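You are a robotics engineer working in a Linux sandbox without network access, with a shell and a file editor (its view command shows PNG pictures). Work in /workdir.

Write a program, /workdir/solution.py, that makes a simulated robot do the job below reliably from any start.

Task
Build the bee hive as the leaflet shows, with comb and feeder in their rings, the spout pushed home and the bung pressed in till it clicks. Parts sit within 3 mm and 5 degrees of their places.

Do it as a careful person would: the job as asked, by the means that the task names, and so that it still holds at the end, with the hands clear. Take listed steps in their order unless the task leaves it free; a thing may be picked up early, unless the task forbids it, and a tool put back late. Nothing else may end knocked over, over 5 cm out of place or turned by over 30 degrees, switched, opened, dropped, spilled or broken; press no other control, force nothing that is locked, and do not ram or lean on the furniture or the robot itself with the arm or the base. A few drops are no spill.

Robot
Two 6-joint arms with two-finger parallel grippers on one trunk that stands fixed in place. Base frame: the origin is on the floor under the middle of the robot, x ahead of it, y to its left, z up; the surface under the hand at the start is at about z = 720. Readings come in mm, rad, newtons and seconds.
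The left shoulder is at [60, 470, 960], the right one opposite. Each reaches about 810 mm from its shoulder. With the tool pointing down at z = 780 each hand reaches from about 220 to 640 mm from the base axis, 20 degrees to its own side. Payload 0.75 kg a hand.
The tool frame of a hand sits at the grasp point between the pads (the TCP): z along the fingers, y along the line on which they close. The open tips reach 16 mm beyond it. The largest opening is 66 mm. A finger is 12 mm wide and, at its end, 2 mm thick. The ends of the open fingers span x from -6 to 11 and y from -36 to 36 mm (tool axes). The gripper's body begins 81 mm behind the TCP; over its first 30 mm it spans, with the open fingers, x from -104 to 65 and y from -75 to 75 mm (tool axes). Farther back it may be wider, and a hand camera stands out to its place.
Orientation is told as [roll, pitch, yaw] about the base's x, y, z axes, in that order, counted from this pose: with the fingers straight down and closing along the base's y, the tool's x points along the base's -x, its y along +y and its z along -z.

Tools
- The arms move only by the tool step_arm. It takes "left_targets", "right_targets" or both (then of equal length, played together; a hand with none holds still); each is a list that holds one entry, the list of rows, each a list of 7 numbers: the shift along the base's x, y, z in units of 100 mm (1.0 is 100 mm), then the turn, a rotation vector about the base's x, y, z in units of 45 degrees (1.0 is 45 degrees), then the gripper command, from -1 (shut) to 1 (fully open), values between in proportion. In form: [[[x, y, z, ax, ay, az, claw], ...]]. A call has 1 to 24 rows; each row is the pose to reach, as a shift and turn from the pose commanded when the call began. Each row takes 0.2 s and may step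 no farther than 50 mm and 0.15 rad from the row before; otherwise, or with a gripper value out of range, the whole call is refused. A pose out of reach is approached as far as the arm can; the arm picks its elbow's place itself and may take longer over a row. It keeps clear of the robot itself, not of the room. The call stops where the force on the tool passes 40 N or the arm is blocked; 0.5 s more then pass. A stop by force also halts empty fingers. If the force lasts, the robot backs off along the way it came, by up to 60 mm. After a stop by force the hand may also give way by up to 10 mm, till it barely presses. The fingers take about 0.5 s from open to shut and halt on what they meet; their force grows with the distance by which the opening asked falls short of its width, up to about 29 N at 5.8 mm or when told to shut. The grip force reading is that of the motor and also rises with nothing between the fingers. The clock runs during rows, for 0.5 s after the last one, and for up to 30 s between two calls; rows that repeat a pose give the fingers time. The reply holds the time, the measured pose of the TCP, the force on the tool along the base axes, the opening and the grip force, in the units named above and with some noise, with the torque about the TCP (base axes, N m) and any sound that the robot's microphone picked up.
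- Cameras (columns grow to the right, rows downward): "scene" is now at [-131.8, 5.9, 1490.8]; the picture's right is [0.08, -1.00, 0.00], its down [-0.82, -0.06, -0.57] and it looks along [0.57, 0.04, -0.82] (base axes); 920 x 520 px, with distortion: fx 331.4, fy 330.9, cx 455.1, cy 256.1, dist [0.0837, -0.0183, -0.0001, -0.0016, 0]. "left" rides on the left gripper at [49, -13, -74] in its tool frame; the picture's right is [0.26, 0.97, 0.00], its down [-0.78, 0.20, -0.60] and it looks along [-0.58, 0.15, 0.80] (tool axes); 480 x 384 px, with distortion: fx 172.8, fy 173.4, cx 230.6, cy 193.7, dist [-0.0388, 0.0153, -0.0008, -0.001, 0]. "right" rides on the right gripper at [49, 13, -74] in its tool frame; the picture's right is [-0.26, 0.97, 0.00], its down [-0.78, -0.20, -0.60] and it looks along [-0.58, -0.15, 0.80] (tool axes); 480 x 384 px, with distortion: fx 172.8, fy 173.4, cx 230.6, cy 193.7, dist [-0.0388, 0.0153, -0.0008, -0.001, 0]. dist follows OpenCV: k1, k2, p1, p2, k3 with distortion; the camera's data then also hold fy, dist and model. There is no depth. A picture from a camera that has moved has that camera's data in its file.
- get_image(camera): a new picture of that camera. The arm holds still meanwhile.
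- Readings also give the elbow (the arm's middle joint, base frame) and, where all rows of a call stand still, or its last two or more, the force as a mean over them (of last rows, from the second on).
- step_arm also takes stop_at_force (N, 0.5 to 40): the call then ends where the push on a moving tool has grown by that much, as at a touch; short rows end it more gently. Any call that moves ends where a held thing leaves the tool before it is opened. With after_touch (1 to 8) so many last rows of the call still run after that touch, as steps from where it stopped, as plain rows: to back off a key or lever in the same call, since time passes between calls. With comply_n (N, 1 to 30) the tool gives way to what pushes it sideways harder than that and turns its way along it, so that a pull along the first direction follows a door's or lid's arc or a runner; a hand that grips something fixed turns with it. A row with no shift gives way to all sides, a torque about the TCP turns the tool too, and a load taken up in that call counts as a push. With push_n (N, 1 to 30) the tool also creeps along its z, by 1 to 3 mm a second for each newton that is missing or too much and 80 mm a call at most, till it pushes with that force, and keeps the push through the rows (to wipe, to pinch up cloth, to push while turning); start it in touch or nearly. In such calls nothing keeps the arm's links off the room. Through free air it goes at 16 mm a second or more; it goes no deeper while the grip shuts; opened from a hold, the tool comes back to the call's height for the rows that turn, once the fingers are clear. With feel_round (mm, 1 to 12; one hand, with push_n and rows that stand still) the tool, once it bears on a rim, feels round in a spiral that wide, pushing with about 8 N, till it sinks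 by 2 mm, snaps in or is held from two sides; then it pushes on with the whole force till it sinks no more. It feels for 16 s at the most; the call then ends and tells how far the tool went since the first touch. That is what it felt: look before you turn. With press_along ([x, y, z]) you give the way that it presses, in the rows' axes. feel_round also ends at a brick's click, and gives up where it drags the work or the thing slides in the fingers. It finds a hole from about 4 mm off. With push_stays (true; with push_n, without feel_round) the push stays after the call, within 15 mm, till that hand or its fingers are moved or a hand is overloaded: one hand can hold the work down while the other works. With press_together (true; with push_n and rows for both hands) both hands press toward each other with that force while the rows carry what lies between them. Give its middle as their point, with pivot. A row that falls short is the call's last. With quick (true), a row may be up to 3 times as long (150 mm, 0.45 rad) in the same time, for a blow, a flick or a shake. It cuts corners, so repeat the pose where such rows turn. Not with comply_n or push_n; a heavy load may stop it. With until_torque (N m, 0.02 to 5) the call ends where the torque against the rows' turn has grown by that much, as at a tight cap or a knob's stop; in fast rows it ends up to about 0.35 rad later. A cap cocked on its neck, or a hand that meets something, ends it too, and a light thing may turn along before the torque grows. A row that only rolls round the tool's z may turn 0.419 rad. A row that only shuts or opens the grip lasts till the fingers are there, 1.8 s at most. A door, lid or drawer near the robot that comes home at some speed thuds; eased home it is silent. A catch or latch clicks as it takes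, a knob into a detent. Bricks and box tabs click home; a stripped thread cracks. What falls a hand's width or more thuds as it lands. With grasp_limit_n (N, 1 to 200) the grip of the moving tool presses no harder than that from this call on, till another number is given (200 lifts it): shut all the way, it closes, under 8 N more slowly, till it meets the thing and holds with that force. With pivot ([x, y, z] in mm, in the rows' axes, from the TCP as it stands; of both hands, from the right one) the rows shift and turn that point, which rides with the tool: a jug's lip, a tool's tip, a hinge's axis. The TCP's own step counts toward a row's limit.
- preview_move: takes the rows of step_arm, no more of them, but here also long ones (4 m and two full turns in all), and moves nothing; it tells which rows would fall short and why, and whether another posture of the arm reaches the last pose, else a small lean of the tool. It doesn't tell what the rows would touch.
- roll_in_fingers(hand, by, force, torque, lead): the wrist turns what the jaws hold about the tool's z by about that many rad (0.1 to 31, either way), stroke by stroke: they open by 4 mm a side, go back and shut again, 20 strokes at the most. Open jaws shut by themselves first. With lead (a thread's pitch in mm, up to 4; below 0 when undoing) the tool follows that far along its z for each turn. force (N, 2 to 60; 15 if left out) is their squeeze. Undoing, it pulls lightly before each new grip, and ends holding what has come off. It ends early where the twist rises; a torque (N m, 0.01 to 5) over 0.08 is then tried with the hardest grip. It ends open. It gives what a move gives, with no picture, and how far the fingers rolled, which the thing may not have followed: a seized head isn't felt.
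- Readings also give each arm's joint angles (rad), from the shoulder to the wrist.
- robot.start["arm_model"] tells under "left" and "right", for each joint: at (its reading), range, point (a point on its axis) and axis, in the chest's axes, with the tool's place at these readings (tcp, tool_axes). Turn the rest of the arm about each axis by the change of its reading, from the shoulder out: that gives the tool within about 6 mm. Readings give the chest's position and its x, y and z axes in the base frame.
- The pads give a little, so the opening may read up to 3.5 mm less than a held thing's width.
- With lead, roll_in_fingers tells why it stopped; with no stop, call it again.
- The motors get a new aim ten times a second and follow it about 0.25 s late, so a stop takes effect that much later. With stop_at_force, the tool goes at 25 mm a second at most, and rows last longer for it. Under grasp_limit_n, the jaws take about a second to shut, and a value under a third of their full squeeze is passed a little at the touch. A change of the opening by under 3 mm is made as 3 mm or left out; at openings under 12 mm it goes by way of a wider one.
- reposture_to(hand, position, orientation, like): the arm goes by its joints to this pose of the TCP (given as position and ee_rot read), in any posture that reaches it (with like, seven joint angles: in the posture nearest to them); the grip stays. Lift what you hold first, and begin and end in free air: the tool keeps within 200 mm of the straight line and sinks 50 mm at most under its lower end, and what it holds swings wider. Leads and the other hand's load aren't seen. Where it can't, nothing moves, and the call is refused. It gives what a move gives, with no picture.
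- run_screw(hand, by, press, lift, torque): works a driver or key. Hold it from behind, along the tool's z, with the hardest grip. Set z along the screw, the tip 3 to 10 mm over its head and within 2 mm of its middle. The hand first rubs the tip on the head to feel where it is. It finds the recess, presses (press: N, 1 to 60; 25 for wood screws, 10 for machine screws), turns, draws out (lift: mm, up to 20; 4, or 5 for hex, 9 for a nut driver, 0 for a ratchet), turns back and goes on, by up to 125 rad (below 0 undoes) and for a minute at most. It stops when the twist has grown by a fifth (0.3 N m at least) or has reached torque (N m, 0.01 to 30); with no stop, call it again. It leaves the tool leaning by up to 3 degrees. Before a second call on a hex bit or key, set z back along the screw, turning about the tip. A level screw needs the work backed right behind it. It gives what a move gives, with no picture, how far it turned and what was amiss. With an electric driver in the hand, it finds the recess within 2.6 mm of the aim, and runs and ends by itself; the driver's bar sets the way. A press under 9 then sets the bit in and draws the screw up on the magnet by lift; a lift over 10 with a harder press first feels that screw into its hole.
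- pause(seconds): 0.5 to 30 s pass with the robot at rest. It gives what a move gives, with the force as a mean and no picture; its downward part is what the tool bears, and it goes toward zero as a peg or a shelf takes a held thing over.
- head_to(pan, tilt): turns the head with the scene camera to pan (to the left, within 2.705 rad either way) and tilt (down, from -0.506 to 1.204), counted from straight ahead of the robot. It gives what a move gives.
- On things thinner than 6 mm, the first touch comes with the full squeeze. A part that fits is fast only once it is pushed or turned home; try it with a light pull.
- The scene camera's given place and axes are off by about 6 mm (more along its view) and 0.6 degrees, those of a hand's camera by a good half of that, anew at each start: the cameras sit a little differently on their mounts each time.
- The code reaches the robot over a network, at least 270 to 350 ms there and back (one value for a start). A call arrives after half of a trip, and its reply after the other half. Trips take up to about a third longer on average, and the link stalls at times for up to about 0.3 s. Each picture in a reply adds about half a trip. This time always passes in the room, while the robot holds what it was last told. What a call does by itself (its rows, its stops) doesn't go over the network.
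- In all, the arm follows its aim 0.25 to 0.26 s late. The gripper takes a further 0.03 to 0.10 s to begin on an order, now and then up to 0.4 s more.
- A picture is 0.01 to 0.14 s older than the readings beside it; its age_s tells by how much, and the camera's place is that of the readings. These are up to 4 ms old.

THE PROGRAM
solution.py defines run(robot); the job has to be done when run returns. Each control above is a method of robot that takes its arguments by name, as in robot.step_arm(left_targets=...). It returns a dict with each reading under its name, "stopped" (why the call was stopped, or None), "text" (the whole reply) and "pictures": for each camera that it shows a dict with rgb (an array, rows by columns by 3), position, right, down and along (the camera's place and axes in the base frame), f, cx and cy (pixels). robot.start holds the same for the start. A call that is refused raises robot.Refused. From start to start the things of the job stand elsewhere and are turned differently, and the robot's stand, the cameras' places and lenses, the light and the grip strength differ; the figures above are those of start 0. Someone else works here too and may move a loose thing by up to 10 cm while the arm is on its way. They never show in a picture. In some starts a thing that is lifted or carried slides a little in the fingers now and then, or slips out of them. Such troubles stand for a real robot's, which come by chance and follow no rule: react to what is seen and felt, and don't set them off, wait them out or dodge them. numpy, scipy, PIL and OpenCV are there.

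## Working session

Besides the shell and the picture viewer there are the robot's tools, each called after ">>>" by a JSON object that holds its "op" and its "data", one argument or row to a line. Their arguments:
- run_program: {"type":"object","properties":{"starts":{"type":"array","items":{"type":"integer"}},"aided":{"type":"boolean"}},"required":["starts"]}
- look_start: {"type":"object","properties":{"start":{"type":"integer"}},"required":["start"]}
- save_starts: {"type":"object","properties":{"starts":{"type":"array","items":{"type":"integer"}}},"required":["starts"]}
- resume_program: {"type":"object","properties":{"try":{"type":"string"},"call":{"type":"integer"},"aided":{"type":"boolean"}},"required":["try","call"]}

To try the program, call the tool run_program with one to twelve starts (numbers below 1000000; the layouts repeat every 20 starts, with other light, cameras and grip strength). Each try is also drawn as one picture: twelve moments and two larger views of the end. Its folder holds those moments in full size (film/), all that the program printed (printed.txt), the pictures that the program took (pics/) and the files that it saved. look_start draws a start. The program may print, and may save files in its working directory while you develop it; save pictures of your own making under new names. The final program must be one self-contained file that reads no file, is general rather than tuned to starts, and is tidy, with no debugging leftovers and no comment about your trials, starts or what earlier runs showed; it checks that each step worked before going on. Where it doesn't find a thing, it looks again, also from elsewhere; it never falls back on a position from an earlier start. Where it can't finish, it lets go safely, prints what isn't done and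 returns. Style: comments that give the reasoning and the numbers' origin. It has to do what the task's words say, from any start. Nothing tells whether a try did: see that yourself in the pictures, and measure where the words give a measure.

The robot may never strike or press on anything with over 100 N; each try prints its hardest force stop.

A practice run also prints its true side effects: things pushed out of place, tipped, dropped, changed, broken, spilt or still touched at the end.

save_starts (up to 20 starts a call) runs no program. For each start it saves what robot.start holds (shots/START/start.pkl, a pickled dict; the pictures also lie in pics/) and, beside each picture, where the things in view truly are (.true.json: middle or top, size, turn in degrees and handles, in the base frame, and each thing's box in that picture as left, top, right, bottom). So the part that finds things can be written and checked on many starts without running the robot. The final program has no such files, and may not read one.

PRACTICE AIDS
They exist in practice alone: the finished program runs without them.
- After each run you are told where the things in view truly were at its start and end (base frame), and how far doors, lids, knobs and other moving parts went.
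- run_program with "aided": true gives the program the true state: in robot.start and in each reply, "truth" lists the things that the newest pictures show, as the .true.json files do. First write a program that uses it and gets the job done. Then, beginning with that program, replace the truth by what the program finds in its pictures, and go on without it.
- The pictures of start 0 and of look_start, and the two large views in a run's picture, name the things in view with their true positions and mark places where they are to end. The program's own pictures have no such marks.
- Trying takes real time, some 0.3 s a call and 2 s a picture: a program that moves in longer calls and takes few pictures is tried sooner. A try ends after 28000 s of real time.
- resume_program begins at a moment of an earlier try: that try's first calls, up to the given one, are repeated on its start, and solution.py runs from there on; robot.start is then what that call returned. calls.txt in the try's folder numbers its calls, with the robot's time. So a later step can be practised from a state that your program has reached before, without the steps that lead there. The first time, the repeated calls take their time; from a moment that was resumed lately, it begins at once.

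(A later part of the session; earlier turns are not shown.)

```bash
cd /workdir/dev; cat > t.py <<'E'
from ed import *
sub('f_rig.py','''STIFFNESS = np.array([120, 190, 190, 90, 90, 60]) * 1e3     # N mm per rad of lag
''','''# N mm per rad: a joint's load, from the force reading, over its lag behind the command.
STIFFNESS = np.array([120, 190, 190, 90, 90, 60]) * 1e3
''')
sub('f_rig.py','''        the way the joint last moved. Both grow with the weight that a joint bears.
''','''        the way the joint last moved. Both grow with the weight that a joint bears.
        The figures are a fit to that difference over the arm's reach.
''')
sub('f_rig.py','''        """All that this hand and its load must keep off."""
''','''        """All that this hand and its load must keep off. The furniture is boxed in generously, by the table."""
''')
sub('f_rig.py','''        """Plays commanded postures as rows. A stop or a slip ends it with a Setback."""
''','''        """Plays commanded postures as rows. A stop or a slip ends it with a Setback.

        Rows of 44 mm keep within the 50 that a row may step. An opening that shrinks
        by more than the pads' give of 3.5 mm means that the part has slipped.
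        """
''')
sub('b_shapes.py','''# Mean and scatter of each material's hue (degrees), saturation and brightness.
''','''# Mean and scatter of each material's hue (degrees), saturation and brightness, sampled on the kit.
''')
sub('d_arm.py','''# A finger's half width and thickness along the tool's z; its middle is at x = 3.
''','''# A finger's half width and thickness along the tool's z; its middle is at x = 3.
# These and the gripper's boxes are from the robot's data and the hands' own pictures.
''')
sub('g_job.py','''        """Presses on the bung's head with the shut fingertips, ever harder till it clicks."""
''','''        """Presses on the bung's head with the shut fingertips, ever harder till it clicks.

        A push fit takes up to 25 N, and the joints' friction some more.
        """
''')
E
python3 t.py; cd ..; awk 'length>120' src/*.py; cp -r src src_037; cd dev; python3 mk.py; cat wrap.py | head -70
```

```text
# ======== development wrapper
import sys, pickle, time, traceback, base64, zlib
np.set_printoptions(precision=2, suppress=True, linewidth=200)
LOG = []; NOTE = []; CALLS = [CALL0]
def note(*a):
    NOTE.append('[%d] ' % CALLS[0] + ' '.join(('%.2f' % x) if isinstance(x, float) else str(x) for x in a))
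class Tap:
    def __init__(s, r): s.r = r; s.start = r.start; s.Refused = r.Refused
    def __getattr__(s, k):
        f = getattr(s.r, k)
        def g(**kw):
            rep = f(**kw); CALLS[0] += 1
            LOG.append(dict(kind='call', n=CALLS[0], f=k, kw=kw, rep={a: b for a, b in rep.items() if a != 'pictures'}))
            if k == 'get_image': LOG[-1]['pic'] = {a: b for a, b in rep['pictures'][kw['camera']].items() if a != 'rgb'}
            for l in rep['text'].split('\n'):
                if any(w in l.lower() for w in ('sound', 'click', 'thud', 'heard', 'microph')): note('SOUND', l[:200])
            if rep.get('stopped'): note('STOPPED', rep['stopped'])
            return rep
        return g
def _spy(cls, name, after):
    f = getattr(cls, name)
    def g(self, *a, **k):
        r = f(self, *a, **k); after(self, r, *a, **k); return r
    setattr(cls, name, g)
_last = {}
_spy(Sight, 'fit', lambda s, r, *a: r[3] >= _last.get('met', 0) and _last.update(met=r[3], T=r[0], share=s.edges(r[0])[1], score=s.match(r[0], 0)[0]))
_upd = World.update
def upd(self, measure, R, gate=np.inf):
    r, H = measure(); _last['chi'] = float(r @ np.linalg.solve(H @ self.P @ H.T + R, r)); _last['r'] = r
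    return _upd(self, measure, R, gate)
World.update = upd
_trk = World.track
def trk(self, pic, name, *a):
    _last.clear(); LOG.append(dict(kind='track', n=CALLS[0], name=name, cam=pic.camera, world=pickle.dumps(self.__dict__)))
    ok = _trk(self, pic, name, *a); r = _last.get('r', np.zeros(6)); LOG[-1].update(ok=ok, T=_last.get('T'))
    note('  track', pic.camera, name, 'ok' if ok else 'FAIL', 'met %.2f sc %.2f sh %.2f chi %.0f' % (_last['met'], _last['score'], _last['share'], _last.get('chi', -1)), 'r', np.round(r[:3], 1), np.round(r[3:] / DEG, 1))
    return ok
World.track = trk
_spy(World, 'search', lambda s, r, pic, name, *a, **k: note('  search', pic.camera, name, [(round(float(x), 2), F[:3, 3].round().tolist(), round(F[2, 2])) for x, F in r[:2]]))
_spy(Rig, 'settle', lambda s, r, side, T, *a, **k: note('  settle', side, r, (s.world.pose(side)[:3, 3] - T[:3, 3]).round(1)))
_spy(Rig, 'grip', lambda s, r, side, *a, **k: note('grip', side, a, s.world.opening[side], s.reply[side + '_gripper_force']))
_spy(Rig, 'press', lambda s, r, side, T, f, *a, **k: note('  press', side, f, (s.world.pose(side) - T)[:3, 3].round(1), s.reply.get(side + '_mean force')))
_spy(Job, 'plan', lambda s, r, name, *a, **k: r and 'here' not in k and note('plan', name, r.side, float(r.cost), 'G', r.grasp[:3, 3].round(), 'z', r.grasp[:3, 2], 'goal', r.goal[:3, 3].round()))
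_spy(Job, 'plan_drag', lambda s, r, *a: note('drag', r[0], 'z', r[1][:3, 2], 'to', r[2][-1][:3, 3].round(), heading(r[2][0][:3, 0]), heading(r[2][-1][:3, 0])))
_spy(Job, 'to_go', lambda s, r, name: (NOTE[-1].endswith(str(r.round(1))) or note('  to_go', name, r.round(1))))
_miss = miss
def miss(name, T, goal):
    r = _miss(name, T, goal); note('  miss', name, r[0].round(1), float(r[1])); return r
_drv = Rig.drive
def drv(self, side, path, *a, **k):
    e = dict(kind='drive', n=CALLS[0], side=side, q0=self.world.q[side].copy(), aim0=self.aim[side].copy(), trim=self.trim[side].copy(), path=path - self.world.error(side), held=self.held(side), free=(a[0] if a else k.get('free', True)))
    try: return _drv(self, side, path, *a, **k)
    finally: e.update(q1=self.world.q[side].copy(), aim1=self.aim[side].copy()); LOG.append(e)
Rig.drive = drv
_cmd = Rig.command
def cmd(self, side, commands, *a, **k):
    e = dict(kind='cmd', n=CALLS[0], side=side, q0=self.world.q[side].copy(), aim=self.aim[side].copy(), trim=self.trim[side].copy(), commands=np.array(commands), held=self.held(side))
    try: return _cmd(self, side, commands, *a, **k)
    finally: e['q1'] = self.world.q[side].copy(); LOG.append(e)
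Rig.command = cmd
_sb = Setback.__init__
def sb(self, *a): note('SETBACK', *a); Exception.__init__(self, *a)
Setback.__init__ = sb
def _guard(f):
    def g(*a, **k):
        try: return f(*a, **k)
        except Setback: raise
        except Exception: note('CRASH', traceback.format_exc()[-1200:]); raise
```

>>> {"op": "run_program", "data": {
  "starts": [366,367,368,369,370,371,372,373,374,375,376,377],
  "aided": true
}}

```text
start 366: the program ran to its end; ended at 782 s after 362 calls; force stops 0; side effects: none; picture: runs/047_start366/film.png
truly, at the start (base frame, mm): hive floor middle [534.0, -65.0, 738.0], turned -77.0 degrees; wax comb middle [597.0, 294.0, 744.0], turned 86.0 degrees; blue brood frame middle [360.0, 377.0, 762.0], turned 7.0 degrees; entrance spout middle [410.0, 174.0, 739.0], turned -89.0 degrees; green riser frame middle [572.0, 172.0, 756.0], turned -89.0 degrees; yellow honey frame middle [558.0, -261.0, 753.0], turned -94.0 degrees; yellow honey frame middle [389.0, -394.0, 753.0], turned 80.0 degrees; orange feeder middle [346.0, -280.0, 742.0], turned -75.0 degrees; hive lid middle [549.0, -421.0, 744.0], turned -94.0 degrees; cork bung middle [386.0, -99.0, 734.0], turned -8.0 degrees; honey board middle [479.0, -336.0, 735.0], turned -94.0 degrees; brood board middle [496.0, 251.0, 735.0], turned -89.0 degrees
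truly, at the end (base frame, mm): hive floor middle [394.0, -31.0, 738.0], turned -145.0 degrees; blue brood frame middle [403.0, -44.0, 781.0], turned -146.0 degrees; entrance spout middle [364.0, 13.0, 768.0], turned -146.0 degrees; green riser frame middle [402.0, -44.0, 834.0], turned -146.0 degrees; yellow honey frame middle [402.0, -43.0, 876.0], turned -146.0 degrees; yellow honey frame middle [402.0, -44.0, 916.0], turned -146.0 degrees; hive lid middle [403.0, -43.0, 947.0], turned 33.0 degrees; cork bung middle [403.0, -44.0, 949.0], turned 53.0 degrees; corn mill crank middle [510.0, -729.0, 905.0], turned to -0.0 degrees (shut 0.0, open 360.0); honey board middle [479.0, -336.0, 735.0], turned -94.0 degrees
truly, parts that move: corn mill crank turns from 0 (shut) to 360 (open) degrees: -0 at the start, -0 to -0 on the way, -0 at the end
The hive is built.
real 1096 s, cpu 80 s, calls 362 | [361]   miss bung [ 0.1 -0.  -0.6] 0.09

start 367: the program ran to its end; ended at 921 s after 414 calls; force stops 0; side effects: none; picture: runs/047_start367/film.png
truly, at the start (base frame, mm): hive floor middle [507.0, -42.0, 738.0], turned 29.0 degrees; wax comb middle [603.0, 289.0, 744.0], turned 19.0 degrees; blue brood frame middle [395.0, 275.0, 763.0], turned -60.0 degrees; entrance spout middle [414.0, 150.0, 739.0], turned -87.0 degrees; green riser frame middle [576.0, 153.0, 756.0], turned -87.0 degrees; yellow honey frame middle [570.0, -235.0, 753.0], turned -90.0 degrees; yellow honey frame middle [412.0, -395.0, 753.0], turned -90.0 degrees; orange feeder middle [345.0, -194.0, 742.0], turned 92.0 degrees; hive lid middle [570.0, -395.0, 744.0], turned -90.0 degrees; cork bung middle [310.0, -392.0, 734.0], turned -150.0 degrees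; honey board middle [495.0, -315.0, 735.0], turned -90.0 degrees; brood board middle [497.0, 230.0, 735.0], turned -87.0 degrees
truly, at the end (base frame, mm): hive floor middle [403.0, -30.0, 738.0], turned -144.0 degrees; blue brood frame middle [413.0, -42.0, 781.0], turned -144.0 degrees; entrance spout middle [373.0, 13.0, 768.0], turned -144.0 degrees; green riser frame middle [412.0, -43.0, 834.0], turned -144.0 degrees; yellow honey frame middle [412.0, -43.0, 876.0], turned -145.0 degrees; yellow honey frame middle [411.0, -43.0, 916.0], turned -145.0 degrees; hive lid middle [411.0, -43.0, 947.0], turned 36.0 degrees; cork bung middle [411.0, -43.0, 949.0], turned 15.0 degrees; corn mill crank middle [510.0, -729.0, 905.0], turned to -0.0 degrees (shut 0.0, open 360.0); honey board middle [495.0, -315.0, 735.0], turned -90.0 degrees
truly, parts that move: corn mill crank turns from 0 (shut) to 360 (open) degrees: -0 at the start, -0 to -0 on the way, -0 at the end
Setback: the right arm stopped in row 12 (right hand): the held thing left the tool; the commanded pose is now the measured one
Setback: the second yellow frame is not where it was
The hive is built.
real 1215 s, cpu 98 s, calls 414 | [413]   miss bung [-0.1  0.2 -0.6] 0.37

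start 368: the program ran to its end; ended at 854 s after 383 calls; force stops 0; side effects: none; picture: runs/047_start368/film.png
truly, at the start (base frame, mm): hive floor middle [511.0, -92.0, 738.0], turned 154.0 degrees; wax comb middle [570.0, 260.0, 744.0], turned -120.0 degrees; blue brood frame middle [396.0, 309.0, 763.0], turned 171.0 degrees; entrance spout middle [390.0, 149.0, 739.0], turned -99.0 degrees; green riser frame middle [553.0, 141.0, 756.0], turned 161.0 degrees; yellow honey frame middle [571.0, -332.0, 753.0], turned -88.0 degrees; yellow honey frame middle [419.0, -498.0, 753.0], turned -88.0 degrees; orange feeder middle [677.0, -165.0, 734.0], turned 82.0 degrees; hive lid middle [586.0, -553.0, 744.0], turned 3.0 degrees; cork bung middle [329.0, -109.0, 734.0], turned -179.0 degrees; brood board middle [488.0, 211.0, 735.0], turned -99.0 degrees; honey board middle [499.0, -415.0, 735.0], turned -88.0 degrees
truly, at the end (base frame, mm): hive floor middle [400.0, -92.0, 738.0], turned -147.0 degrees; blue brood frame middle [408.0, -105.0, 781.0], turned -147.0 degrees; entrance spout middle [370.0, -48.0, 768.0], turned -147.0 degrees; green riser frame middle [407.0, -105.0, 834.0], turned -147.0 degrees; yellow honey frame middle [406.0, -105.0, 916.0], turned 33.0 degrees; yellow honey frame middle [407.0, -105.0, 876.0], turned 33.0 degrees; hive lid middle [406.0, -105.0, 947.0], turned 33.0 degrees; cork bung middle [406.0, -105.0, 949.0], turned -179.0 degrees; corn mill crank middle [510.0, -779.0, 905.0], turned to -0.0 degrees (shut 0.0, open 360.0); honey board middle [499.0, -415.0, 735.0], turned -88.0 degrees
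truly, parts that move: corn mill crank turns from 0 (shut) to 360 (open) degrees: -0 at the start, -0 to -0 on the way, -0 at the end
The hive is built.
real 1149 s, cpu 92 s, calls 383 | [382]   miss bung [-0.  -0.1 -0.4] 0.20

start 369: the program ran to its end; ended at 877 s after 395 calls; force stops 0; side effects: none; picture: runs/047_start369/film.png
truly, at the start (base frame, mm): hive floor middle [552.0, -4.0, 738.0], turned -58.0 degrees; wax comb middle [596.0, 346.0, 744.0], turned -91.0 degrees; blue brood frame middle [425.0, 335.0, 763.0], turned -69.0 degrees; entrance spout middle [433.0, 192.0, 739.0], turned -91.0 degrees; green riser frame middle [595.0, 186.0, 756.0], turned -91.0 degrees; yellow honey frame middle [582.0, -223.0, 753.0], turned -93.0 degrees; yellow honey frame middle [381.0, -393.0, 753.0], turned -159.0 degrees; orange feeder middle [347.0, -87.0, 734.0], turned 172.0 degrees; hive lid middle [563.0, -395.0, 744.0], turned 84.0 degrees; cork bung middle [491.0, -156.0, 742.0], turned 168.0 degrees; brood board middle [521.0, 267.0, 735.0], turned -91.0 degrees; honey board middle [502.0, -299.0, 735.0], turned -93.0 degrees
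truly, at the end (base frame, mm): hive floor middle [415.0, -10.0, 738.0], turned -143.0 degrees; blue brood frame middle [425.0, -21.0, 781.0], turned -143.0 degrees; entrance spout middle [383.0, 33.0, 768.0], turned -143.0 degrees; green riser frame middle [425.0, -21.0, 834.0], turned -143.0 degrees; yellow honey frame middle [424.0, -22.0, 916.0], turned -143.0 degrees; yellow honey frame middle [424.0, -21.0, 876.0], turned 37.0 degrees; hive lid middle [425.0, -22.0, 947.0], turned -143.0 degrees; cork bung middle [425.0, -22.0, 949.0], turned 147.0 degrees; corn mill crank middle [510.0, -729.0, 905.0], turned to -0.0 degrees (shut 0.0, open 360.0)
truly, parts that move: corn mill crank turns from 0 (shut) to 360 (open) degrees: -0 at the start, -0 to -0 on the way, -0 at the end
The hive is built.
real 1172 s, cpu 78 s, calls 395 | [394]   miss bung [ 0.1  0.  -0.4] 0.14

start 370: the program ran to its end; ended at 921 s after 412 calls; force stops 0; side effects: none; picture: runs/047_start370/film.png
truly, at the start (base frame, mm): hive floor middle [489.0, -2.0, 738.0], turned 86.0 degrees; wax comb middle [579.0, 328.0, 744.0], turned 156.0 degrees; blue brood frame middle [411.0, 319.0, 763.0], turned 11.0 degrees; entrance spout middle [400.0, 193.0, 739.0], turned -90.0 degrees; green riser frame middle [523.0, 153.0, 756.0], turned -180.0 degrees; yellow honey frame middle [565.0, -234.0, 753.0], turned -88.0 degrees; yellow honey frame middle [379.0, -440.0, 753.0], turned 86.0 degrees; orange feeder middle [326.0, -67.0, 734.0], turned -73.0 degrees; hive lid middle [570.0, -394.0, 744.0], turned -88.0 degrees; cork bung middle [382.0, -187.0, 742.0], turned 116.0 degrees; honey board middle [492.0, -316.0, 735.0], turned -88.0 degrees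; brood board middle [487.0, 269.0, 735.0], turned -90.0 degrees; corn mill crank middle [510.0, -729.0, 905.0], turned to -0.0 degrees (shut 0.0, open 360.0)
truly, at the end (base frame, mm): hive floor middle [400.0, -8.0, 738.0], turned -144.0 degrees; blue brood frame middle [409.0, -20.0, 781.0], turned -144.0 degrees; entrance spout middle [368.0, 35.0, 768.0], turned -144.0 degrees; green riser frame middle [408.0, -21.0, 834.0], turned -144.0 degrees; yellow honey frame middle [409.0, -21.0, 876.0], turned 36.0 degrees; yellow honey frame middle [410.0, -21.0, 916.0], turned -144.0 degrees; hive lid middle [410.0, -21.0, 947.0], turned -144.0 degrees; cork bung middle [410.0, -21.0, 949.0], turned 76.0 degrees; corn mill crank middle [510.0, -729.0, 905.0], turned to -0.0 degrees (shut 0.0, open 360.0)
truly, parts that move: corn mill crank turns from 0 (shut) to 360 (open) degrees: -0 at the start, -0 to -0 on the way, -0 at the end
Setback: the right arm stopped in row 5 (right hand): the held thing left the tool; the commanded pose is now the measured one
The hive is built.
real 1202 s, cpu 89 s, calls 412 | [411]   miss bung [ 0.1 -0.2 -0.6] 0.29

start 371: the program ran to its end; ended at 878 s after 386 calls; force stops 0; side effects: none; picture: runs/047_start371/film.png
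truly, at the start (base frame, mm): hive floor middle [549.0, -8.0, 738.0], turned 87.0 degrees; wax comb middle [591.0, 303.0, 744.0], turned 57.0 degrees; blue brood frame middle [536.0, 427.0, 761.0], turned -85.0 degrees; entrance spout middle [422.0, 162.0, 739.0], turned -85.0 degrees; green riser frame middle [584.0, 171.0, 756.0], turned -85.0 degrees; yellow honey frame middle [506.0, -248.0, 753.0], turned 179.0 degrees; yellow honey frame middle [413.0, -402.0, 753.0], turned -88.0 degrees; orange feeder middle [417.0, -86.0, 734.0], turned 120.0 degrees; hive lid middle [572.0, -489.0, 742.0], turned -10.0 degrees; cork bung middle [636.0, -128.0, 734.0], turned 94.0 degrees; honey board middle [494.0, -320.0, 735.0], turned -88.0 degrees; brood board middle [502.0, 244.0, 735.0], turned -85.0 degrees
truly, at the end (base frame, mm): hive floor middle [412.0, -34.0, 738.0], turned -150.0 degrees; blue brood frame middle [420.0, -47.0, 781.0], turned -149.0 degrees; entrance spout middle [385.0, 12.0, 768.0], turned -149.0 degrees; green riser frame middle [420.0, -47.0, 834.0], turned -149.0 degrees; yellow honey frame middle [421.0, -46.0, 876.0], turned -149.0 degrees; yellow honey frame middle [421.0, -46.0, 916.0], turned 31.0 degrees; hive lid middle [421.0, -45.0, 947.0], turned 31.0 degrees; cork bung middle [421.0, -45.0, 949.0], turned 113.0 degrees; corn mill crank middle [510.0, -729.0, 905.0], turned to -0.0 degrees (shut 0.0, open 360.0)
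truly, parts that move: corn mill crank turns from 0 (shut) to 360 (open) degrees: -0 at the start, -0 to -0 on the way, -0 at the end
Setback: the feeder is not where it was
Setback: the right arm stopped in row 23 (right hand): the held thing left the tool; the commanded pose is now the measured one
The hive is built.
real 1174 s, cpu 89 s, calls 386 | [385]   miss bung [ 0.   0.2 -0.5] 0.19

start 372: the program ran to its end; ended at 798 s after 360 calls; force stops 0; side effects: none; picture: runs/047_start372/film.png
truly, at the start (base frame, mm): hive floor middle [553.0, -52.0, 738.0], turned -80.0 degrees; wax comb middle [628.0, 258.0, 744.0], turned 99.0 degrees; blue brood frame middle [412.0, 363.0, 762.0], turned 93.0 degrees; entrance spout middle [425.0, 120.0, 739.0], turned -91.0 degrees; green riser frame middle [587.0, 113.0, 756.0], turned -91.0 degrees; yellow honey frame middle [402.0, -293.0, 753.0], turned 161.0 degrees; yellow honey frame middle [398.0, -559.0, 753.0], turned 87.0 degrees; orange feeder middle [366.0, -121.0, 734.0], turned 28.0 degrees; hive lid middle [563.0, -482.0, 744.0], turned -90.0 degrees; cork bung middle [565.0, -191.0, 734.0], turned -162.0 degrees; honey board middle [487.0, -403.0, 735.0], turned -90.0 degrees; brood board middle [513.0, 194.0, 735.0], turned -91.0 degrees
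truly, at the end (base frame, mm): hive floor middle [413.0, -87.0, 738.0], turned -152.0 degrees; blue brood frame middle [420.0, -101.0, 781.0], turned -152.0 degrees; entrance spout middle [388.0, -40.0, 768.0], turned -152.0 degrees; green riser frame middle [420.0, -100.0, 834.0], turned -152.0 degrees; yellow honey frame middle [421.0, -100.0, 876.0], turned -152.0 degrees; yellow honey frame middle [421.0, -100.0, 916.0], turned -152.0 degrees; hive lid middle [422.0, -100.0, 947.0], turned 28.0 degrees; cork bung middle [422.0, -100.0, 949.0], turned -162.0 degrees; corn mill crank middle [510.0, -779.0, 905.0], turned to -0.0 degrees (shut 0.0, open 360.0); honey board middle [487.0, -403.0, 735.0], turned -90.0 degrees
truly, parts that move: corn mill crank turns from 0 (shut) to 360 (open) degrees: -0 at the start, -0 to -0 on the way, -0 at the end
The hive is built.
real 1110 s, cpu 84 s, calls 360 | [359]   miss bung [ 0.  -0.  -0.5] 0.08

start 373: the program ran to its end; ended at 910 s after 397 calls; force stops 0; side effects: none; picture: runs/047_start373/film.png
truly, at the start (base frame, mm): hive floor middle [413.0, -176.0, 738.0], turned 90.0 degrees; wax comb middle [523.0, 247.0, 744.0], turned -92.0 degrees; blue brood frame middle [341.0, 245.0, 763.0], turned -70.0 degrees; entrance spout middle [364.0, 49.0, 739.0], turned -88.0 degrees; green riser frame middle [526.0, 50.0, 756.0], turned -88.0 degrees; yellow honey frame middle [494.0, -349.0, 753.0], turned -84.0 degrees; yellow honey frame middle [351.0, -580.0, 753.0], turned 119.0 degrees; orange feeder middle [389.0, -382.0, 742.0], turned -119.0 degrees; hive lid middle [511.0, -508.0, 744.0], turned -84.0 degrees; cork bung middle [297.0, -143.0, 734.0], turned 76.0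 degrees; brood board middle [449.0, 127.0, 735.0], turned -88.0 degrees; honey board middle [428.0, -436.0, 735.0], turned -84.0 degrees; corn mill crank middle [460.0, -829.0, 905.0], turned to -0.0 degrees (shut 0.0, open 360.0)
truly, at the end (base frame, mm): hive floor middle [352.0, -149.0, 738.0], turned -147.0 degrees; blue brood frame middle [360.0, -162.0, 781.0], turned -147.0 degrees; entrance spout middle [323.0, -104.0, 768.0], turned -147.0 degrees; green riser frame middle [361.0, -162.0, 834.0], turned -147.0 degrees; yellow honey frame middle [361.0, -162.0, 876.0], turned -147.0 degrees; yellow honey frame middle [362.0, -162.0, 916.0], turned -147.0 degrees; hive lid middle [361.0, -162.0, 947.0], turned 33.0 degrees; cork bung middle [361.0, -162.0, 949.0], turned 116.0 degrees; honey board middle [428.0, -436.0, 735.0], turned -84.0 degrees; corn mill crank middle [460.0, -829.0, 905.0], turned to -0.0 degrees (shut 0.0, open 360.0)
truly, parts that move: corn mill crank turns from 0 (shut) to 360 (open) degrees: -0 at the start, -0 to -0 on the way, -0 at the end
Setback: the first yellow frame slips from the fingers
Setback: the right arm stopped in row 6 (right hand): the held thing left the tool; the commanded pose is now the measured one
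The hive is built.
real 1169 s, cpu 97 s, calls 397 | [396]   miss bung [-0.1  0.1 -0.4] 0.36

start 374: the program ran to its end; ended at 896 s after 399 calls; force stops 0; side effects: none; picture: runs/047_start374/film.png
truly, at the start (base frame, mm): hive floor middle [511.0, 12.0, 738.0], turned 142.0 degrees; wax comb middle [615.0, 411.0, 744.0], turned -91.0 degrees; blue brood frame middle [491.0, 430.0, 763.0], turned 74.0 degrees; entrance spout middle [450.0, 258.0, 739.0], turned -91.0 degrees; green riser frame middle [605.0, 221.0, 756.0], turned 85.0 degrees; yellow honey frame middle [492.0, -217.0, 753.0], turned -36.0 degrees; yellow honey frame middle [431.0, -408.0, 753.0], turned -139.0 degrees; orange feeder middle [373.0, 30.0, 734.0], turned 90.0 degrees; hive lid middle [625.0, -425.0, 743.0], turned 11.0 degrees; cork bung middle [374.0, 86.0, 734.0], turned 54.0 degrees; honey board middle [545.0, -265.0, 735.0], turned -90.0 degrees; brood board middle [538.0, 332.0, 735.0], turned -91.0 degrees
truly, at the end (base frame, mm): hive floor middle [444.0, 44.0, 738.0], turned -146.0 degrees; blue brood frame middle [452.0, 31.0, 781.0], turned -145.0 degrees; entrance spout middle [413.0, 87.0, 768.0], turned -145.0 degrees; green riser frame middle [453.0, 31.0, 834.0], turned 35.0 degrees; yellow honey frame middle [453.0, 32.0, 916.0], turned 34.0 degrees; yellow honey frame middle [453.0, 32.0, 876.0], turned 35.0 degrees; hive lid middle [454.0, 31.0, 947.0], turned 34.0 degrees; cork bung middle [454.0, 31.0, 949.0], turned 114.0 degrees; corn mill crank middle [560.0, -679.0, 905.0], turned to -0.0 degrees (shut 0.0, open 360.0)
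truly, parts that move: corn mill crank turns from 0 (shut) to 360 (open) degrees: -0 at the start, -0 to -0 on the way, -0 at the end
The hive is built.
real 1190 s, cpu 85 s, calls 399 | [398]   miss bung [ 0.  -0.  -0.4] 0.06

start 375: the program ran to its end; ended at 796 s after 373 calls; force stops 0; side effects: none; picture: runs/047_start375/film.png
truly, at the start (base frame, mm): hive floor middle [487.0, -39.0, 738.0], turned 60.0 degrees; wax comb middle [596.0, 345.0, 744.0], turned 102.0 degrees; blue brood frame middle [377.0, 354.0, 763.0], turned 82.0 degrees; entrance spout middle [413.0, 171.0, 739.0], turned -95.0 degrees; green riser frame middle [534.0, 182.0, 756.0], turned -71.0 degrees; yellow honey frame middle [569.0, -243.0, 753.0], turned -91.0 degrees; yellow honey frame middle [370.0, -353.0, 753.0], turned -20.0 degrees; orange feeder middle [368.0, -225.0, 742.0], turned 84.0 degrees; hive lid middle [566.0, -403.0, 744.0], turned -91.0 degrees; cork bung middle [343.0, -134.0, 734.0], turned -167.0 degrees; brood board middle [505.0, 239.0, 735.0], turned -95.0 degrees; honey board middle [493.0, -322.0, 735.0], turned -91.0 degrees
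truly, at the end (base frame, mm): hive floor middle [408.0, -28.0, 738.0], turned -146.0 degrees; blue brood frame middle [417.0, -41.0, 781.0], turned -146.0 degrees; entrance spout middle [378.0, 16.0, 767.0], turned -146.0 degrees; green riser frame middle [416.0, -41.0, 834.0], turned -146.0 degrees; yellow honey frame middle [416.0, -42.0, 876.0], turned -146.0 degrees; yellow honey frame middle [415.0, -42.0, 916.0], turned 34.0 degrees; hive lid middle [416.0, -42.0, 947.0], turned 34.0 degrees; cork bung middle [416.0, -42.0, 949.0], turned -128.0 degrees; corn mill crank middle [510.0, -729.0, 905.0], turned to -0.0 degrees (shut 0.0, open 360.0); honey board middle [493.0, -322.0, 735.0], turned -91.0 degrees
truly, parts that move: corn mill crank turns from 0 (shut) to 360 (open) degrees: -0 at the start, -0 to -0 on the way, -0 at the end
The hive is built.
real 1061 s, cpu 82 s, calls 373 | [372]   miss bung [-0.1  0.1 -0.4] 0.14

start 376: the program ran to its end; ended at 869 s after 396 calls; force stops 0; side effects: none; picture: runs/047_start376/film.png
truly, at the start (base frame, mm): hive floor middle [542.0, 76.0, 738.0], turned -97.0 degrees; wax comb middle [585.0, 377.0, 744.0], turned 110.0 degrees; blue brood frame middle [462.0, 426.0, 763.0], turned 6.0 degrees; entrance spout middle [382.0, 264.0, 739.0], turned -95.0 degrees; green riser frame middle [497.0, 267.0, 756.0], turned 84.0 degrees; yellow honey frame middle [563.0, -100.0, 753.0], turned 157.0 degrees; yellow honey frame middle [390.0, -316.0, 753.0], turned -94.0 degrees; orange feeder middle [415.0, -164.0, 742.0], turned 168.0 degrees; hive lid middle [589.0, -348.0, 742.0], turned -168.0 degrees; cork bung middle [306.0, -128.0, 734.0], turned -55.0 degrees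; honey board middle [505.0, -175.0, 735.0], turned -92.0 degrees; brood board middle [475.0, 331.0, 735.0], turned -95.0 degrees
truly, at the end (base frame, mm): hive floor middle [407.0, 85.0, 738.0], turned -143.0 degrees; blue brood frame middle [416.0, 73.0, 781.0], turned -143.0 degrees; entrance spout middle [375.0, 128.0, 768.0], turned -143.0 degrees; green riser frame middle [417.0, 73.0, 834.0], turned 37.0 degrees; yellow honey frame middle [417.0, 74.0, 916.0], turned -143.0 degrees; yellow honey frame middle [417.0, 73.0, 876.0], turned -143.0 degrees; hive lid middle [417.0, 74.0, 947.0], turned 37.0 degrees; cork bung middle [416.0, 74.0, 949.0], turned -24.0 degrees; corn mill crank middle [510.0, -629.0, 905.0], turned to -0.0 degrees (shut 0.0, open 360.0); brood board middle [475.0, 331.0, 735.0], turned -95.0 degrees
truly, parts that move: corn mill crank turns from 0 (shut) to 360 (open) degrees: -0 at the start, -0 to -0 on the way, -0 at the end
Setback: no clear way for the right arm
The hive is built.
real 1323 s, cpu 86 s, calls 396 | [395]   miss bung [-0.   0.  -0.5] 0.27

start 377: the program ran to its end; ended at 850 s after 392 calls; force stops 0; side effects: none; picture: runs/047_start377/film.png
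truly, at the start (base frame, mm): hive floor middle [507.0, -79.0, 738.0], turned 89.0 degrees; wax comb middle [579.0, 233.0, 744.0], turned -5.0 degrees; blue brood frame middle [472.0, 339.0, 763.0], turned 2.0 degrees; entrance spout middle [387.0, 139.0, 739.0], turned -97.0 degrees; green riser frame middle [494.0, 92.0, 756.0], turned -103.0 degrees; yellow honey frame middle [566.0, -299.0, 753.0], turned -90.0 degrees; yellow honey frame middle [386.0, -448.0, 753.0], turned -38.0 degrees; orange feeder middle [646.0, -158.0, 734.0], turned 102.0 degrees; hive lid middle [567.0, -459.0, 744.0], turned -90.0 degrees; cork bung middle [447.0, -191.0, 734.0], turned 49.0 degrees; honey board middle [491.0, -379.0, 735.0], turned -90.0 degrees; brood board middle [483.0, 204.0, 735.0], turned -97.0 degrees
truly, at the end (base frame, mm): hive floor middle [403.0, -74.0, 738.0], turned -149.0 degrees; blue brood frame middle [411.0, -87.0, 781.0], turned -149.0 degrees; entrance spout middle [375.0, -29.0, 767.0], turned -149.0 degrees; green riser frame middle [410.0, -87.0, 834.0], turned -149.0 degrees; yellow honey frame middle [411.0, -87.0, 876.0], turned 32.0 degrees; yellow honey frame middle [411.0, -87.0, 916.0], turned 32.0 degrees; hive lid middle [411.0, -88.0, 947.0], turned 32.0 degrees; cork bung middle [411.0, -88.0, 949.0], turned 8.0 degrees; corn mill crank middle [510.0, -779.0, 905.0], turned to -0.0 degrees (shut 0.0, open 360.0); honey board middle [491.0, -379.0, 735.0], turned -90.0 degrees
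truly, parts that move: corn mill crank turns from 0 (shut) to 360 (open) degrees: -0 at the start, -0 to -0 on the way, -0 at the end
Setback: the left arm stopped in row 7 (left hand): the held thing left the tool; the commanded pose is now the measured one
The hive is built.
real 1154 s, cpu 92 s, calls 392 | [391]   miss bung [-0.1  0.1 -0.4] 0.59
```

```bash
cd /workdir/dev; ./n.sh 047_start376 0 400 | grep -B6 -A14 "no clear way" | head -50; grep -l "no clear way" ../runs/0[34]*/notes.txt
```

```text
[280] grip right (45.7,) 45.40 0.00
[283]   miss feeder [-0.3  1.   0.6] 1.11
[287] === step 10 ('lid',) t=633 cpu=64
[287]   miss lid [-116.6 -439.2 -204.3] 25.79
[287] plan lid right 0.26 G [ 3. 49. 34.] z [ 0.  0. -1.] goal [ 590. -346.  726.]
[287] plan lid right 3.49 G [-8. 49. 29.] z [ 0.77 -0.   -0.64] goal [418.  74. 932.]
[287] SETBACK no clear way for the right arm
[288] === step 10 ('lid',) t=633 cpu=64
[290]   miss lid [-116.5 -439.2 -204.2] 25.77
[290] plan lid right 0.26 G [ 3. 49. 34.] z [ 0.  0. -1.] goal [ 590. -346.  726.]
[290] plan lid right 0.26 G [ 3. 49. 34.] z [ 0.  0. -1.] goal [ 590. -346.  726.]
[290] plan lid right 0.37 G [ 3. 49. 34.] z [ 0.  0. -1.] goal [ 590. -346.  726.]
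[296]   settle right False [-0.5 -1.  -1.3]
[298] grip right (0, 200) 17.40 33.30
[305] grip right (32.1,) 31.60 0.10
[308]   track right lid FAIL met 0.47 sc 0.65 sh 0.97 chi 35 r [-1.1 -4.   9.7] [-9.6 -1.7 -0.5]
[308]   search right lid [(0.34, [604.0, -353.0, 724.0], 1), (0.34, [603.0, -353.0, 724.0], 1)]
[308]   track right lid FAIL met 0.47 sc 0.65 sh 0.98 chi 35 r [ 6.9  2.8 13.3] [-11.1  -4.9   2.1]
[308]   track right lid FAIL met 0.47 sc 0.65 sh 0.98 chi 35 r [ 6.7  2.3 13.3] [-11.1  -4.9   2.1]
[308] plan lid right 0.48 G [ -3. -49.  34.] z [-0.  0. -1.] goal [ 600. -347.  737.]
[308] plan lid right 1.03 G [ 3. 49. 35.] z [-0.64  0.   -0.77] goal [418.  74. 932.]
--
[333]   miss lid [ 0.  -0.8 -0.4] 0.29
[336] === step 11 ('bung',) t=743 cpu=75
[338]   miss bung [-112.1 -201.1 -215.8] 0.36
[338] plan bung right 0.00 G [ 2.  3. 30.] z [ 0.  0. -1.] goal [ 307. -128.  720.]
[338] plan bung left 0.76 G [-0.  1. 30.] z [ 0.09 -0.49 -0.87] goal [419.  73. 940.]
[346] grip left (0, 200) 26.20 33.00
[350] SETBACK no clear way for the left arm
[360]   miss bung [ 0.2 -2.  11.4] 0.61
[360]   to_go bung [ 0.2 -2.  11.4]
[363]   miss bung [-0.8 -3.7 27.2] 0.57
[367]   press left 5 [ 0.8 -0.1 -1.6] [0.34, -0.33, 6.81]
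[367]   to_go bung [0.5 1.1 9.1]
[368]   press left 0 [-0.6  0.6 -1.5] [-0.07, 1.1, -0.39]
[369]   miss bung [0.4 0.8 9.3] 1.66
[369]   to_go bung [0.4 0.8 9.3]
[372]   miss bung [ 0.2  0.3 28.1] 1.29
[376]   press left 5 [ 0.1  0.3 -3.8] [-0.23, -0.35, 6.71]
[376]   to_go bung [-0.   0.4  6. ]
[377]   press left 11 [ 0.2  0.2 -6. ] [0.34, -0.21, 15.06]
[378]   press left 0 [ 0.1  0.3 -5.9] [-0.05, 0.92, -0.5]
[379]   miss bung [0.2 0.4 3.7] 1.66
../runs/038_start316/notes.txt
../runs/038_start318/notes.txt
../runs/039_start327/notes.txt
../runs/039_start336/notes.txt
../runs/040_start338/notes.txt
../runs/045_start347/notes.txt
../runs/045_start353/notes.txt
../runs/047_start367/notes.txt
../runs/047_start376/notes.txt
```

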